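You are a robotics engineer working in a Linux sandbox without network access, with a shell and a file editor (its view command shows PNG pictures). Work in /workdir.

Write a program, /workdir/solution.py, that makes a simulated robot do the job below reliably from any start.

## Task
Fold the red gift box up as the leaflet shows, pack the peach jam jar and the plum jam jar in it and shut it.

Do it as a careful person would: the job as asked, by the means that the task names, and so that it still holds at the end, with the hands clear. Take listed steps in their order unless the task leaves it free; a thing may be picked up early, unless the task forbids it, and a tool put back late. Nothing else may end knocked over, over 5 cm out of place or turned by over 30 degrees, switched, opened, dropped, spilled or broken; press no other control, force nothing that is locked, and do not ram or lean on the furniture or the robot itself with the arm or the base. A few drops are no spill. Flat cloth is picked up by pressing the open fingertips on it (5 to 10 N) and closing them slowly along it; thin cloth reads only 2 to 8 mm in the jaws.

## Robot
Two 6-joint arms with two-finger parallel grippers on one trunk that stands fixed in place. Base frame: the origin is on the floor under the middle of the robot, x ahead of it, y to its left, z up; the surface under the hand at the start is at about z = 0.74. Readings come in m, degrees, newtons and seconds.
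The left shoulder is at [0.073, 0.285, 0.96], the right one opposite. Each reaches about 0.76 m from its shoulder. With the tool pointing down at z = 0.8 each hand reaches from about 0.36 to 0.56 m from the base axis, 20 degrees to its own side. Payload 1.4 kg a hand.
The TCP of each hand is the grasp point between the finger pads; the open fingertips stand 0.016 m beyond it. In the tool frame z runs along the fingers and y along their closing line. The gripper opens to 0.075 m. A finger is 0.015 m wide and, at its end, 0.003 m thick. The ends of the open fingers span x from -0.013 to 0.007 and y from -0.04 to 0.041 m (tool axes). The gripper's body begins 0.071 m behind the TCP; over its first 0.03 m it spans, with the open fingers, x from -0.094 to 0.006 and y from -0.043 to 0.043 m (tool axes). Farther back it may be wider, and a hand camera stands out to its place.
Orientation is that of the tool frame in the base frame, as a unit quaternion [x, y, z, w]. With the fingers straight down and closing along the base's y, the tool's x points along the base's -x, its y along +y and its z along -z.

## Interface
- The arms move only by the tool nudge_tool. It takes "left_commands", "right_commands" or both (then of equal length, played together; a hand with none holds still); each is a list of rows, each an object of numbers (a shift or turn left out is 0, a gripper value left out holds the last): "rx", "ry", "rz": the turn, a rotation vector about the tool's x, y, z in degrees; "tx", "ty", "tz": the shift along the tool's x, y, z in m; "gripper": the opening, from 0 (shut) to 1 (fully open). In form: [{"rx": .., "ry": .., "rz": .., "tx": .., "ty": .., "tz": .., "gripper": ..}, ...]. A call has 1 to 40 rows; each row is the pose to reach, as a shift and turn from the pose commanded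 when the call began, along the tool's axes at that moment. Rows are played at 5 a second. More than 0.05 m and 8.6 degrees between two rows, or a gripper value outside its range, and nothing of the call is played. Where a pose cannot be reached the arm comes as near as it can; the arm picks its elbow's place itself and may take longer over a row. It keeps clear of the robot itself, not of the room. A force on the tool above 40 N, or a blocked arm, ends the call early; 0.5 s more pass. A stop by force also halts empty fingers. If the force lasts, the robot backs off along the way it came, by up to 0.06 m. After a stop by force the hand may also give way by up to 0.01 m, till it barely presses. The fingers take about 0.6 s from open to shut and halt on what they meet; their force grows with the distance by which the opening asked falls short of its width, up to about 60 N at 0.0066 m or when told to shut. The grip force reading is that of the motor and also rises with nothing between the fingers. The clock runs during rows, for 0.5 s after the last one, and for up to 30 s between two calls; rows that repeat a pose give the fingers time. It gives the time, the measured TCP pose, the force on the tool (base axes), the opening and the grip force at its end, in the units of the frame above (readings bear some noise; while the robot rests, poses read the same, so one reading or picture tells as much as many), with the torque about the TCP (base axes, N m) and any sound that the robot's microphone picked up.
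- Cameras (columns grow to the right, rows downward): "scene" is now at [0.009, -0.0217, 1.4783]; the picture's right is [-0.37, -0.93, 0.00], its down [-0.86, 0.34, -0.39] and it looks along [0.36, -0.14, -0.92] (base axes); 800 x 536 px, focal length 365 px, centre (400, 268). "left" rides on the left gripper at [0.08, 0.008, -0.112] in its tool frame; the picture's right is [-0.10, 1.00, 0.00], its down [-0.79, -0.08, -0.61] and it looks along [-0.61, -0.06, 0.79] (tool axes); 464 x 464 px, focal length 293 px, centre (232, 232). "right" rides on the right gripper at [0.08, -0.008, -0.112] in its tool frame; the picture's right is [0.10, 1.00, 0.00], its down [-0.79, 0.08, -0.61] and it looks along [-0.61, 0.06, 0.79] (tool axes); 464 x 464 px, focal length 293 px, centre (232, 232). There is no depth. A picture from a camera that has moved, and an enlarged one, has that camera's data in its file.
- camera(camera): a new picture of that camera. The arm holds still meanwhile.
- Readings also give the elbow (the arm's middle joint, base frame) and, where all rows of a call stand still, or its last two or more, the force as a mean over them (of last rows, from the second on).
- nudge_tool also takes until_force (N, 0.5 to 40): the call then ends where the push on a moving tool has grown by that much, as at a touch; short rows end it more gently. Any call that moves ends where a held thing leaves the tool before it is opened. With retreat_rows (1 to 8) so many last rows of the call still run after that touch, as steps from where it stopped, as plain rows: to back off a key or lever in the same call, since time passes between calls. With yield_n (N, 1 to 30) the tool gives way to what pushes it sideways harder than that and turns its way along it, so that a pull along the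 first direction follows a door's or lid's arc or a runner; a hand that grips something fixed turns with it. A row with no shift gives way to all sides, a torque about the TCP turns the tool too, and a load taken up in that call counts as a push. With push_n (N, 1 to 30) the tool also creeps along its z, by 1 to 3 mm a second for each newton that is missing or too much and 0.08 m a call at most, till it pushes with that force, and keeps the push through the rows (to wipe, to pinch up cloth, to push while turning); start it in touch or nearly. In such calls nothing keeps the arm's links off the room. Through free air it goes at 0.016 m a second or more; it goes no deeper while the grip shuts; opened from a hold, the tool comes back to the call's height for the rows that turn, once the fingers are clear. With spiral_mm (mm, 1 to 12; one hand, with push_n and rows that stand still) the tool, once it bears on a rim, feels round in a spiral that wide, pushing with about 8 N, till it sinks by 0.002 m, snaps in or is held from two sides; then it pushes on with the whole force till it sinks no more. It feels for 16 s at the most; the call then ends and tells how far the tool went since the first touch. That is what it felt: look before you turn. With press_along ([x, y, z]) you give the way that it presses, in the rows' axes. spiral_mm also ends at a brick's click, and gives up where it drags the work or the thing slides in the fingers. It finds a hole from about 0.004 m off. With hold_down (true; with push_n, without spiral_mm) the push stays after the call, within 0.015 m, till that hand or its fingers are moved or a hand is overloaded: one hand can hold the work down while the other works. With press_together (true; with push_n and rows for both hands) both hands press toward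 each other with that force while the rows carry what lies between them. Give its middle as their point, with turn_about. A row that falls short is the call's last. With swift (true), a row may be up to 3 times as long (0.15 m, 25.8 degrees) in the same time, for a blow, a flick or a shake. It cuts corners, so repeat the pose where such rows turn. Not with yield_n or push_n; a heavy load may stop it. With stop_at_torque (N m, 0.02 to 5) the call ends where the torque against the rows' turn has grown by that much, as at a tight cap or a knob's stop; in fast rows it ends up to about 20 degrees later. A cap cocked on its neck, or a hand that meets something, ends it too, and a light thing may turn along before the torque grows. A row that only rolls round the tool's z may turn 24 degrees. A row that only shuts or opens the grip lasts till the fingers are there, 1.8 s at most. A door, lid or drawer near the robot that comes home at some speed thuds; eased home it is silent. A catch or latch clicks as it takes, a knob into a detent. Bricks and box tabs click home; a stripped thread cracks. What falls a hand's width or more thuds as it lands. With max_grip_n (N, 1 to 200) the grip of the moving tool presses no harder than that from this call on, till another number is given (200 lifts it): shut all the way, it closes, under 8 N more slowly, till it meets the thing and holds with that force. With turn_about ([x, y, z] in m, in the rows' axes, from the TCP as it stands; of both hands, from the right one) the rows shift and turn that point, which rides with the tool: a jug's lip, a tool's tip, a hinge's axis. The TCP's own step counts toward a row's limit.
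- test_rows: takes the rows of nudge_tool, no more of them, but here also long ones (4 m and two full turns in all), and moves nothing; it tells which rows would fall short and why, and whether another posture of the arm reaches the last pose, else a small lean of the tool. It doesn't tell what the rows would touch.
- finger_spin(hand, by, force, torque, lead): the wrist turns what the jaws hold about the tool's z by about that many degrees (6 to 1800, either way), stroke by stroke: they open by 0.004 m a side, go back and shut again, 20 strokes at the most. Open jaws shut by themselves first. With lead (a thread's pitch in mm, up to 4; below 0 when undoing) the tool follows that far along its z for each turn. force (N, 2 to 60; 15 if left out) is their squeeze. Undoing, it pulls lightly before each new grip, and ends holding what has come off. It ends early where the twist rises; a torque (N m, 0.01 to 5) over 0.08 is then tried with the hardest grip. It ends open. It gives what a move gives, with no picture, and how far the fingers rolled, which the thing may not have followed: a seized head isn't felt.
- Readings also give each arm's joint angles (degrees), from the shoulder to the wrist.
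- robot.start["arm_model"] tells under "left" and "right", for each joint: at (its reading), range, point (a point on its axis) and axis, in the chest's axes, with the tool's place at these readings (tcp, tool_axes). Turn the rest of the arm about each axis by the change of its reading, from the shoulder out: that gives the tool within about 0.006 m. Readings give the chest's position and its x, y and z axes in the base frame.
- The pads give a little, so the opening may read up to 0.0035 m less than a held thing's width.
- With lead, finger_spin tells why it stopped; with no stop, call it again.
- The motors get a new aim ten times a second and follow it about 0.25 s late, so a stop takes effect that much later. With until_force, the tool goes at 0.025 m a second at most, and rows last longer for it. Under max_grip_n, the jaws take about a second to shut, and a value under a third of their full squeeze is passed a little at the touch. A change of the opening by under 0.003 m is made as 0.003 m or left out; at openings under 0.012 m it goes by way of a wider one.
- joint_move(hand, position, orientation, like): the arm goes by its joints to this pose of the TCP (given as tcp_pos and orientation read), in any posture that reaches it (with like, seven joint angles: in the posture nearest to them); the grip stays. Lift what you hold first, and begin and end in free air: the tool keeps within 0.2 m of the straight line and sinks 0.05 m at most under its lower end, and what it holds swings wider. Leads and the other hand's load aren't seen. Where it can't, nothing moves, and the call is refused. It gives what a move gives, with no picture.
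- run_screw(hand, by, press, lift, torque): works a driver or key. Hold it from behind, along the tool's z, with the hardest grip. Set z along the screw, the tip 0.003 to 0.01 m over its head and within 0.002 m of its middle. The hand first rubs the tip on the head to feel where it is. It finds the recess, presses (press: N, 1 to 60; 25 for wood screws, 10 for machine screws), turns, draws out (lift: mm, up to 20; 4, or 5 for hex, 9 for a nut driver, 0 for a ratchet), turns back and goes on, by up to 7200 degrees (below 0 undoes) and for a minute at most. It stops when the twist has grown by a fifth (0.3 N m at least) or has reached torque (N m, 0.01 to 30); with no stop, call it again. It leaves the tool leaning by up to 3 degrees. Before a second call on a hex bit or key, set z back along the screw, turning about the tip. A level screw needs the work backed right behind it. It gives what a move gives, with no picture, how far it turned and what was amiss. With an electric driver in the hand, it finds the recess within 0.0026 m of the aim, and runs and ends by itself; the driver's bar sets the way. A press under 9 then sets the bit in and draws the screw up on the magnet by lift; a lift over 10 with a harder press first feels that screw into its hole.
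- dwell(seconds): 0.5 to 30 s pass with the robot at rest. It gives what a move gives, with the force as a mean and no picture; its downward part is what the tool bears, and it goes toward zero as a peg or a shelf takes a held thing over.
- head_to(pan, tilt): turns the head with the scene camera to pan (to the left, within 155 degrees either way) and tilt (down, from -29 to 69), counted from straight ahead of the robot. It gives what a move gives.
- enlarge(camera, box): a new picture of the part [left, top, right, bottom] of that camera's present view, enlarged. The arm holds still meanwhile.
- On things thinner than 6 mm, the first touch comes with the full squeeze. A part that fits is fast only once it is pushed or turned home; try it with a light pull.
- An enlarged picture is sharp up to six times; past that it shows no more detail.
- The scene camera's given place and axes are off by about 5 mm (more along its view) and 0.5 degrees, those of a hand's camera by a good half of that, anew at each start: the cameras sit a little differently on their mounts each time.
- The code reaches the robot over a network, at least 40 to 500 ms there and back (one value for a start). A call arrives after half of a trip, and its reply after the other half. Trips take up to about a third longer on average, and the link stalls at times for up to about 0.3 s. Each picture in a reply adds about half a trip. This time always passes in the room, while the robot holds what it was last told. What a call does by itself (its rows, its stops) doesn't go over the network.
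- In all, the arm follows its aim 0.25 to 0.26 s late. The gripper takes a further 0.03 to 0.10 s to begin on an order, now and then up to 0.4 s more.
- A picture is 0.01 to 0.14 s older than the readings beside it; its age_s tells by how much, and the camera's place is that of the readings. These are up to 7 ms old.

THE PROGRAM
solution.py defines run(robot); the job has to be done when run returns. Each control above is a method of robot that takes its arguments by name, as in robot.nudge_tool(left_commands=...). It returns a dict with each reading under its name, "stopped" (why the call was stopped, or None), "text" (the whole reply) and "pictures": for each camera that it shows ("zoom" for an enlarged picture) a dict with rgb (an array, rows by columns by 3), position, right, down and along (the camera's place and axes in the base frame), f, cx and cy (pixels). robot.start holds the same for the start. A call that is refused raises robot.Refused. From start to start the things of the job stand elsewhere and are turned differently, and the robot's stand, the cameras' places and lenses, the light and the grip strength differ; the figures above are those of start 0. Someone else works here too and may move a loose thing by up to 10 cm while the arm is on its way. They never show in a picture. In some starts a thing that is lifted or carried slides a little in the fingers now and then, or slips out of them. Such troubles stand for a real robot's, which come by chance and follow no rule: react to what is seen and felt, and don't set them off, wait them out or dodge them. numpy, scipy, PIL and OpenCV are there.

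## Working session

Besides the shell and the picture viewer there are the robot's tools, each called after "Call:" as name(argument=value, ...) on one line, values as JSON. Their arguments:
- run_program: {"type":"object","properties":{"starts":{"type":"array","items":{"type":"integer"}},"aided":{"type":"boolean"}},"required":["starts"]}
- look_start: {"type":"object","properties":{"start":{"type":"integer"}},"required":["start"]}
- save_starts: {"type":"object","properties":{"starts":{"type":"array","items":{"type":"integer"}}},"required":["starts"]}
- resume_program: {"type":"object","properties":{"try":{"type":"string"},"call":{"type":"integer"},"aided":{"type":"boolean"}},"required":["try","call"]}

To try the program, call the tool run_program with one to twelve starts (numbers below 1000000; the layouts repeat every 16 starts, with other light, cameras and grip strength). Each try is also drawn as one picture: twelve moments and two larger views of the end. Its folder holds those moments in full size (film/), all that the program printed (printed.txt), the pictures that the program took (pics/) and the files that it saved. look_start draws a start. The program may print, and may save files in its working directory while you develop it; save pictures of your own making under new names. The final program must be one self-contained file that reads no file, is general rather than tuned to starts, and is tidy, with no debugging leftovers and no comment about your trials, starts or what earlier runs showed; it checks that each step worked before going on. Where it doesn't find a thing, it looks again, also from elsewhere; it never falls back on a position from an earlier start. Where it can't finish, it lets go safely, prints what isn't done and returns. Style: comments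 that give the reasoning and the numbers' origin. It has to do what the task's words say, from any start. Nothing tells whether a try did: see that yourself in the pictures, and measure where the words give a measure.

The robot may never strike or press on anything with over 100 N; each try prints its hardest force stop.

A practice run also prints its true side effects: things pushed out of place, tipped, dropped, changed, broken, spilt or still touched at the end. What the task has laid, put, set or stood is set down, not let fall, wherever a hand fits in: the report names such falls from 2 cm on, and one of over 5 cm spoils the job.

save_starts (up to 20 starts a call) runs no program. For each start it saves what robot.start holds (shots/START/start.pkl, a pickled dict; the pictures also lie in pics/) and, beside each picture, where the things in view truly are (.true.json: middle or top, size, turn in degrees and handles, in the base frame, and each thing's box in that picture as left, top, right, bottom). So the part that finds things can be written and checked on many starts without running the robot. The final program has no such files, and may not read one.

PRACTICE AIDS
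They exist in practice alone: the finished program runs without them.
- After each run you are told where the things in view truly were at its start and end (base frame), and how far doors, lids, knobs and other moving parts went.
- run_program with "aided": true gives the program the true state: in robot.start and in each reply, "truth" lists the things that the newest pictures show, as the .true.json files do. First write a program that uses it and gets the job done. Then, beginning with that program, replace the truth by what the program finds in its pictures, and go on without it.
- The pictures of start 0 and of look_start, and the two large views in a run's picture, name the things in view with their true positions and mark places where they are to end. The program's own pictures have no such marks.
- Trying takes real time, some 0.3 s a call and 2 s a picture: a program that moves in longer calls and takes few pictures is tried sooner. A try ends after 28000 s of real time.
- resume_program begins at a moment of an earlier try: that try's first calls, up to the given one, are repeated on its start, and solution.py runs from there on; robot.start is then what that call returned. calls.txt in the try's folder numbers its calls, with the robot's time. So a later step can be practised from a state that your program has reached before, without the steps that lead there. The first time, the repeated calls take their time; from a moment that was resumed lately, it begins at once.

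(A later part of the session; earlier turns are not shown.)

```bash
cd /workdir && ls && wc -l dev/*.py && cat dev/core.py
```

```text
dev
pics
runs
shots
solution.py
start0
    24 dev/body.py
    49 dev/cal.py
    40 dev/colfit.py
   491 dev/core.py
    53 dev/dry.py
    17 dev/e1.py
    25 dev/e10.py
    19 dev/e11.py
    11 dev/e12.py
    16 dev/e13.py
    19 dev/e14.py
    35 dev/e15.py
     9 dev/e16.py
     8 dev/e17.py
    24 dev/e18.py
    30 dev/e2.py
    24 dev/e3.py
    36 dev/e4.py
    24 dev/e5.py
    26 dev/e6.py
    24 dev/e7.py
    30 dev/e8.py
    22 dev/e9.py
    14 dev/geo.py
    28 dev/kin.py
    45 dev/lib0.py
   152 dev/lib1.py
   285 dev/lib2.py
    21 dev/m1.py
    12 dev/m2.py
     5 dev/m3.py
    40 dev/m4.py
   109 dev/model.py
    13 dev/mont.py
    28 dev/pnp.py
    15 dev/rect.py
    19 dev/rect2.py
   212 dev/sight.py
   563 dev/steps.py
    15 dev/top.py
    80 dev/truth.py
    15 dev/vis.py
  2727 total
from functools import lru_cache
from math import cos, radians, sin

import numpy as np
import cv2
from scipy.spatial.transform import Rotation

# Lengths are in mm, angles in degrees and forces in N throughout.
X, Y, Z = np.eye(3)
TABLE = 740.0
SIDE = {'left': -1, 'right': 1}
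OTHER = {'left': 'right', 'right': 'left'}


    """A planned motion cannot be played."""


class Failed(Exception):
    """A step did not give the result that it should."""


# ---------------------------------------------------------------- geometry

def sind(a):
    return sin(radians(a))


def cosd(a):
    return cos(radians(a))


def wrap(a):
    return (a + 180) % 360 - 180


def unit(v):
    return np.asarray(v, float) / np.linalg.norm(v)


def level(v):
    return unit(v * (1, 1, 0))


def cross(a, b):
    return np.array([a[1] * b[2] - a[2] * b[1], a[2] * b[0] - a[0] * b[2], a[0] * b[1] - a[1] * b[0]])


def turn(axis, deg):
    x, y, z = axis.tolist()
    c, s = cosd(deg), sind(deg)
    k = 1 - c
    return np.array([[c + k * x * x, k * x * y - s * z, k * x * z + s * y],
                     [k * x * y + s * z, c + k * y * y, k * y * z - s * x],
                     [k * x * z - s * y, k * y * z + s * x, c + k * z * z]])


def rotvec(R):
    return np.degrees(Rotation.from_matrix(R).as_rotvec())


def spin(w):
    size = np.linalg.norm(w)
    return turn(np.asarray(w) / size, size) if size > 1e-9 else np.eye(3)


def upright(camera):
    """Tool axes with the fingers straight down and the camera on the given side."""
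    return np.c_[camera, cross(-Z, camera), -Z]


# ---------------------------------------------------------------- the box
# The blank's outline, measured in enlarged pictures. u runs along the front wall, v from the
# front wall to the lid. Each panel: name, parent, a point and the axis of its crease, outline.

CARD = 3.0


def panel_table():
    def whole(half):
        return half + [(-u, v) for u, v in half[::-1]]

    ear = [(90, 59.5), (138, 59.5), (142, 63.5), (142, 106.5), (117.3, 120.7), (90, 122.3)]
    wing = [(82, 127.2), (91, 128.3), (100, 131.5), (108.5, 136.8), (121, 147), (131.5, 160),
            (140.6, 173.2), (140.6, 207.2), (82, 228)]
    tuck = [(77.2, 234.3), (77.2, 275), (75.9, 282.4), (70.8, 290), (63.9, 294.8), (55.8, 296.5)]
    table = [('floor', None, (0, 0), X, whole([(93.3, -56.5), (93.3, 56.5)])),
             ('front', 'floor', (0, -56.5), -X, whole([(90, -56.5), (90, -124.4)])),
             ('back', 'floor', (0, 56.5), X, whole([(90, 56.5), (90, 124.6)])),
             ('lid', 'back', (0, 124.6), X, whole([(82.3, 124.6), (82.3, 234.3)])),
             ('tuck', 'lid', (0, 234.3), X, whole(tuck))]
    for side, s in SIDE.items():
        for name, parent, u, outline in (
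                ('front ear', 'front', 90, [(u, -v) for u, v in ear]),
                ('back ear', 'back', 90, ear),
                ('outer', 'floor', 93.3, [(93.3, -58.3), (161.3, -58.3), (161.3, 58.3), (93.3, 58.3)]),
                ('top', side + ' outer', 161.3, [(161.3, -54), (168.1, -53.7), (168.1, 53.7), (161.3, 54)]),
                ('inner', side + ' top', 168.1, [(168.1, -53.7), (233.6, -50.6), (233.6, 50.6), (168.1, 53.7)]),
                ('wing', 'lid', 82, wing)):
            table.append((side + ' ' + name, parent, (u * s, 0), -s * Y, [(s * a, b) for a, b in outline]))
    return table


def sides_of(outline):
    """Outward normals and offsets of a convex outline's sides, padded to twelve."""
    a = np.array(outline, float)
    d = np.roll(a, -1, 0) - a
    n = np.c_[d[:, 1], -d[:, 0]] / np.linalg.norm(d, axis=1)[:, None]
    n *= np.sign(((a - a.mean(0)) * n).sum(1))[:, None]
    return np.resize(np.c_[n, (a * n).sum(1)], (12, 3))


PANELS = panel_table()
PANEL = {p[0]: i for i, p in enumerate(PANELS)}
PARENT = [PANEL.get(p[1]) for p in PANELS]
HINGE = np.array([(*p[2], CARD / 2) for p in PANELS])
AXIS = np.array([p[3] for p in PANELS])
OUTLINE = [np.array(p[4], float) for p in PANELS]
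SIDES = np.array([sides_of(p[4]) for p in PANELS])


def rest_angle(most):
    """Where a crease comes to rest: it is elastic up to 13 degrees and keeps 58 % of the rest."""
    return np.sign(most) * 0.58 * max(abs(most) - 13, 0)


class Box:
    """The floor's place and all crease angles. Never changed; the methods give new ones."""

    def __init__(self, R, t, angles=None):
        self.R, self.t = R, np.array(t, float)
        self.angles = np.zeros(len(PANELS)) if angles is None else angles
        self.U, self.V = R[:, 0], R[:, 1]
        self.yaw = np.degrees(np.arctan2(R[1, 0], R[0, 0]))
        self._frames = None

    def __getitem__(self, name):
        return self.angles[PANEL[name]]

    def frames(self):
        """For each panel the rotation and shift from blank coordinates to the base frame."""
        if self._frames is None:
            R, t = [self.R], [self.t]
            for i in range(1, len(PANELS)):
                r, j = turn(AXIS[i], self.angles[i]), PARENT[i]
                R.append(R[j] @ r)
                t.append(t[j] + R[j] @ (HINGE[i] - r @ HINGE[i]))
            self._frames = np.array(R), np.array(t)
        return self._frames

    def at(self, u, v, z=0.0, on='floor'):
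        R, t = self.frames()
        return R[PANEL[on]] @ (u, v, z) + t[PANEL[on]]

    def axes(self, name):
        return self.frames()[0][PANEL[name]]

    def folded(self, changes):
        angles = self.angles.copy()
        for name, angle in changes.items():
            angles[PANEL[name]] = angle
        return Box(self.R, self.t, angles)

    def placed(self, x, y, yaw):
< truncated lines 272-291 >
... are those of robot.start["arm_model"]. Poses here are those of
# the fingertips, TIP beyond the TCP.

TIP = 16.0
FLANGE = np.array([[0, 0, 1.0], [0, 1, 0], [-1, 0, 0]])
WRIST_TO_TIP = np.array([44, 0, 166.4 + TIP])
LOWEST = np.array([-148, -88, 2, -88, 2, -118.0])
HIGHEST = np.array([173, 118, 175, 88, 178, 118.0])
MASS = np.array([1.2, 0.9, 0.4, 0.35, 0.7])
STIFFNESS = np.radians([80, 80, 80, 10, 10, 10.0])   # N m per degree of lag behind the command
FLEX = np.array([0.05, 0.05, 0.12, 0.7, 0.3, 0])     # degrees per N m that the readings miss


def chain(hand, q):
    """Fingertip, tool axes, and a point and the axis of each joint."""
    s = SIDE[hand]
    p, R, points, axes = np.array([60, -300 * s, 960.0]), np.eye(3), [], []
    links = ((s * Z, 0, (20, 0, 0)), (Y, 0, (0, 0, 264)), (Y, -90, (245, 0, 60)), (Y, 0, (73.9, 0, 0)),
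             (-s * Z, -90, (0, 0, 0)), (s * X, 0, (0, 0, 0)))
    for angle, (axis, zero, link) in zip(q, links):
        points.append(p)
        axes.append(R @ axis)
        R = R @ turn(axis, angle + zero)
        p = p + R @ link
    R = R @ FLANGE
    return p + R @ WRIST_TO_TIP, R, np.array(points), np.array(axes)


def joints(hand, p, R):
    """Joint angles for a fingertip pose, elbow up."""
    s = SIDE[hand]
    wrist = p - R @ WRIST_TO_TIP - (60, -300 * s, 960)
    heading = np.arctan2(wrist[1], wrist[0])
    M = turn(Z, -np.degrees(heading)) @ R @ FLANGE.T
    yaw, pitch = np.arcsin(np.clip(M[1, 0], -1, 1)), np.arctan2(-M[2, 0], M[0, 0])
    roll = np.arctan2(-M[1, 2], M[1, 1])
    out, up = np.hypot(*wrist[:2]) - 20 - 73.9 * np.cos(pitch), wrist[2] + 73.9 * np.sin(pitch)
    a, b, d = 264, np.hypot(245, 60), np.hypot(out, up)
    if not 40 < d < a + b - 2:
        raise Unfit('out of reach')
    shoulder = np.pi / 2 - np.arctan2(up, out) - np.arccos((a * a + d * d - b * b) / (2 * a * d))
    elbow = np.pi - np.arccos((a * a + b * b - d * d) / (2 * a * b)) + np.arctan2(60, 245)
    return np.degrees([s * heading, shoulder, elbow, pitch - shoulder - elbow + np.pi / 2,
                       np.pi / 2 - s * yaw, s * roll])


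def weight_torque(R, points, axes):
    P = points
    middles = np.array([(P[1] + P[2]) / 2, (P[2] + P[3]) / 2, (P[3] + P[4]) / 2, P[4], P[4] + R[:, 2] * 60])
    first = (0, 0, 1, 2, 3, 4)
    return np.array([cross(MASS[k:] @ (middles[k:] - P[j]), -9.81 * Z) @ axes[j]
                     for j, k in enumerate(first)]) / 1000


# The hand as balls (x, y, z, radius in the fingertip frame), from its pictures: a finger is a
# blade that widens at 42 degrees away from the camera; then come the rail, motor and camera.
FINGER = np.array([(x, r, -d, r) for d, r, xs in (
    (2, 1.6, (4, -5)), (12, 2.2, (3, -5, -13)), (24, 3, (2, -10, -23)), (38, 4.5, (1, -16, -33)),
    (52, 7, (-1, -22, -43)), (64, 9.5, (-4, -28, -52))) for x in xs])
BODY = np.array([(x, y, -84, 14) for x in (-8, -32, -56, -80) for y in (-31, -10, 10, 31)]
                + [(-44, 0, -115, 34), (-44, 0, -145, 38), (10, 0, -130, 12), (32, 0, -132, 12),
                   (54, 0, -132, 12), (88, 0, -133, 24)])
ARM_RADII = np.array([44, 38, 50, 48, 45, 45, 55, 65, 55, 45, 45, 45, 45.0])
# How many of the balls, from the first on, may touch things: none, the fingers, or the palm too.
NOTHING, BLADES, PALM = 0, 2 * len(FINGER), 2 * len(FINGER) + 16


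@lru_cache(64)
def shape(hand, *angles_and_opening):
    """Middles and radii of the balls that fill an arm."""
    *q, opening = angles_and_opening
    p, R, P, A = chain(hand, q)
    one = FINGER + (0, opening / 2, 0, 0)
    tool = np.vstack([np.stack([one, one * (1, -1, 1, 1)], 1).reshape(-1, 4), BODY])
    f = np.linspace(0, 1, 6)[:, None]
    middles = np.vstack([p + tool[:, :3] @ R.T, P[4], P[4] + cross(P[4] - P[3], A[3]) * 0.96,
                         P[3] + (P[2] - P[3]) * f, P[2] + (P[1] - P[2]) * f[1:]])
    return middles, np.r_[tool[:, 3], ARM_RADII]


class Pose:
    """Fingertip place, tool axes, opening, the force to exert, and the box as it should then be.

    The force acts at the fingertips, or away from them by lever.
    """

    def __init__(self, p, R, opening=0.0, force=(0, 0, 0), box=None, lever=0.0):
        self.p, self.R, self.opening = np.array(p, float), R, opening
        self.force, self.box, self.lever = np.array(force, float), box, lever

    def but(self, shift=0.0, opening=None, force=None, box=None, lever=None):
        return Pose(self.p + shift, self.R, self.opening if opening is None else opening,
                    self.force if force is None else force, box, self.lever if lever is None else lever)

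    def back(self, by, opening=None):
        return self.but(-self.R[:, 2] * by, opening, (0, 0, 0))

    def towards(self, other, f):
        return Pose(self.p + (other.p - self.p) * f, self.R @ spin(rotvec(self.R.T @ other.R) * f),
                    self.opening + (other.opening - self.opening) * f,
                    self.force + (other.force - self.force) * f, other.box if f > 0.5 else self.box,
                    other.lever)


class Arm:
    """Turns wanted true poses into commands, and readings into true poses."""

    def __init__(self, name, reply):
        self.name, self.offsets = name, np.zeros(6)
        self.aim = Pose(np.zeros(3), np.eye(3), reply[name + '_grip_width'] * 1000)
        self.read(reply)
        self.settle()

    def deflection(self, q, pose):
        """What the true joint angles have over the read ones, and the joints' load."""
        p, R, points, axes = chain(self.name, q)
        load = np.cross(axes, p + pose.lever - points) @ pose.force / 1000
        return self.offsets + FLEX * (weight_torque(R, points, axes) - load), load

    def read(self, reply):
        R = Rotation.from_quat(reply[self.name + '_orientation']).as_matrix()
        self.q = joints(self.name, np.array(reply[self.name + '_tcp_pos']) * 1000 + R[:, 2] * TIP, R)
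        self.force = np.array(reply[self.name + '_wrist_force'])
        self.width = reply[self.name + '_grip_width'] * 1000
        self.p, self.R = chain(self.name, self.q + self.deflection(self.q, self.aim)[0])[:2]

    def settle(self):
        """After a stop the robot makes the measured pose its command."""
        self.command, self.aim = self.q, Pose(self.p, self.R, self.aim.opening)

    def solve(self, pose):
        """True and commanded joint angles. The soft joints push by lagging behind the command."""
        q = joints(self.name, pose.p, pose.R)
        extra, load = self.deflection(q, pose)
        return q, q - extra + load / STIFFNESS

    def rows(self, poses, step, deg):
        out, before, (p0, R0) = [], self.aim, chain(self.name, self.command)[:2]
        for pose in poses:
            end = self.solve(pose)
            p1, R1 = chain(self.name, end[1])[:2]
            count = int(max(np.linalg.norm(p1 - p0) / step, np.linalg.norm(rotvec(R0.T @ R1)) / deg)) + 1
            for i in range(1, count):
                between = before.towards(pose, i / count)
                out.append((between, *self.solve(between)))
            out.append((pose, *end))
            before, p0, R0 = pose, p1, R1
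        return out

    def encode(self, rows):
        p0, R0 = chain(self.name, self.command)[:2]
        out = []
        for pose, _, command in rows:
            p, R = chain(self.name, command)[:2]
            shift = R0.T @ (p - R[:, 2] * TIP - p0 + R0[:, 2] * TIP) / 1000
            values = (*shift, *rotvec(R0.T @ R), np.clip(pose.opening / 75, 0, 1))
            out.append(dict(zip(('tx', 'ty', 'tz', 'rx', 'ry', 'rz', 'gripper'), map(float, values))))
        return out

    def swing(self, poses):
        """Way points that join the poses by turning the joints evenly."""
        out, q0 = [], joints(self.name, self.aim.p, self.aim.R)
        for pose in poses:
            q1 = joints(self.name, pose.p, pose.R)
            count = int((np.abs(q1 - q0) / (5, 5, 5, 6, 6, 7)).max()) + 1
            out += [Pose(*chain(self.name, q0 + (q1 - q0) * i / count)[:2], pose.opening)
                    for i in range(1, count + 1)]
            q0 = q1
        return out


PARK = {name: Pose((270, -470 * s, 955), upright(turn(Z, -20 * s) @ -X)) for name, s in SIDE.items()}
JAR_RADIUS, JAR_HEIGHT = 27.0, 42.0


class Bot:
    """Both arms and what is known of the table. Every step is rehearsed before it is played."""

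    def __init__(self, robot):
        self.robot, self.reply = robot, robot.start
        self.arms = {name: Arm(name, robot.start) for name in SIDE}
        self.box, self.jars, self.room = None, {}, 580.0
        self.rehearsing = False
        self.heard = ''

    def first(self, step, options):
        """Plays step(*option) with the first option that passes a quick and a full rehearsal."""
        why, mode = 'no option', self.rehearsing
        for option in options:
            saved = [dict(vars(a)) for a in self.arms.values()], self.box, self.jars
            for self.rehearsing in [mode] if mode else ['quick', 'full']:
                try:
                    result, why = step(*option), None
                except Unfit as error:
                    why = str(error)
                if mode and not why:
                    return result
                for arm, state in zip(self.arms.values(), saved[0]):
                    vars(arm).update(state)
                self.box, self.jars = saved[1:]
                if why:
                    break
            self.rehearsing = mode
            trace(self, step, option, why)
            if not why:
                return step(*option)
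        raise Unfit(why)

    def check(self, state, moving, box, touch):
        """Raises Unfit if the arms in this state would meet anything."""
        slack = 0 if self.rehearsing else 1
        true = {n: shape(n, *q, pose.opening) for n, (pose, q, _) in state.items()}
        told = {n: shape(n, *command, pose.opening) for n, (pose, _, command) in state.items()}
        for n in moving:
            _, q, command = state[n]
            if min((command - LOWEST).min(), (HIGHEST - command).min()) < 4 - 4 * slack:
                raise Unfit('joint limit')
            # The robot keeps commanded poses out of its own body, x < 158 below z = 888.
            c, r = (a[:-9] for a in told[n])
            if (np.hypot(np.maximum(c[:, 0] - 158, 0), np.maximum(c[:, 2] - 888, 0)) - 0.85 * r).min() < -8 * slack:
                raise Unfit('own body')
            if not self.rehearsing:
                continue
            # A joint that lags by some 12 degrees counts as blocked.
            if np.abs(command + self.arms[n].offsets - q).max() > 11.3:
                raise Unfit('wrist load')
            c, r = (a[touch:] for a in true[n])
            if (c[:, 2] - r).min() < TABLE + 2:
                raise Unfit('table')
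            if (c[:, 0] + r - 0.2 * (c[:, 2] - TABLE)).max() > self.room:
                raise Unfit('leaflet')
            if box and (box.distance(c) - r).min() < (0.5 if touch else 4):
                raise Unfit('box')
            for jar in self.jars.values():
                beside = np.hypot(*(c - jar)[:, :2].T) - JAR_RADIUS
                if (np.hypot(np.maximum(beside, 0), np.maximum(c[:, 2] - jar[2] - JAR_HEIGHT, 0)) - r).min() < 5:
                    raise Unfit('jar')
        for shapes in (true, told):
            (a, ra), (b, rb) = shapes.values()
            if (np.linalg.norm(a[:, None] - b, axis=2) - ra[:, None] - rb).min() < 8 - 16 * slack:
                raise Unfit('other arm')

    def move(self, paths, step=20, deg=6, touch=BLADES, **options):
        """Plays a list of poses for each hand named in paths, in step with each other."""
        if self.rehearsing:
            step, deg = (40, 15) if touch else (25, 12)
        rows = {n: self.arms[n].rows(poses, step, deg) for n, poses in paths.items()}
        count = max(len(r) for r in rows.values())
        rows = {n: r + r[-1:] * (count - len(r)) for n, r in rows.items()}
        state = {n: (a.aim, joints(n, a.aim.p, a.aim.R), a.command) for n, a in self.arms.items()}
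        box = self.box
        for i in range(count):
            for n in rows:
                state[n] = rows[n][i]
                box = state[n][0].box or box
            self.check(state, rows, box, touch)
        for i in range(0, count, 40):
            part = {n: r[i:i + 40] for n, r in rows.items()}
            orders = {} if self.rehearsing else {n + '_commands': self.arms[n].encode(r) for n, r in part.items()}
            for n, r in part.items():
                arm = self.arms[n]
                arm.aim, arm.command = r[-1][0].but(), r[-1][2]
                arm.p, arm.R, arm.width = arm.aim.p, arm.aim.R, max(arm.aim.opening, CARD)
            if orders:
                self.note(self.robot.nudge_tool(**orders, **options), part)
        self.box = box

    def note(self, reply, moved=()):
        self.reply = reply
        self.heard += reply['text']
        for arm in self.arms.values():
            arm.read(reply)
        spy(self, reply)
        if moved and (reply['stopped'] or 'out of reach' in reply['text']):
            for n in SIDE if reply['stopped'] else moved:
                self.arms[n].settle()
            raise Failed(reply['stopped'] or 'the arm fell short')

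    def go(self, n, poses, **options):
        self.move({n: poses}, **options)

    def travel(self, n, goal):
        """Takes a free hand through the air, over whatever is in the way."""
        arm, out = self.arms[n], -Y * SIDE[n]
        if self.rehearsing == 'quick':
            arm.aim, arm.command = goal, arm.solve(goal)[1]
            return self.go(n, [goal], touch=NOTHING)
        here = arm.aim.but(opening=min(arm.aim.opening, goal.opening), force=(0, 0, 0))
        routes = [[goal], [goal.but(Z * 35), goal], [here.but(Z * 45), goal.but(Z * 45), goal],
                  [here.back(40), goal.back(40), goal], [here.back(40), goal.but(out * 90 + Z * 40), goal],
                  [here.but(out * 90 + Z * 40), goal.but(Z * 35), goal],
                  [here.but(out * 110 + Z * 20), goal.but(out * 110 + Z * 20), goal],
                  [here.but(Z * 60), PARK[n], goal.back(50), goal],
                  [here.back(50), PARK[n], goal.but(out * 90 + Z * 30), goal]]
        self.first(lambda via: self.go(n, arm.swing(via), step=48, deg=8.3, touch=NOTHING), [(r,) for r in routes])

    def park(self, *names):
        for n in names or SIDE:
            if np.linalg.norm(self.arms[n].aim.p - PARK[n].p) > 1:
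                self.travel(n, PARK[n])

    def anchor(self, n):
        """Makes the robot's command for this arm the one that is kept here."""
        q = self.arms[n].command
        p, R = chain(n, q)[:2]
        self.note(self.robot.joint_move(hand=n, position=((p - R[:, 2] * TIP) / 1000).tolist(),
                                        orientation=Rotation.from_matrix(R).as_quat().tolist(),
                                        like=[float(a) for a in (*q[:2], 0, *q[2:])]))
```

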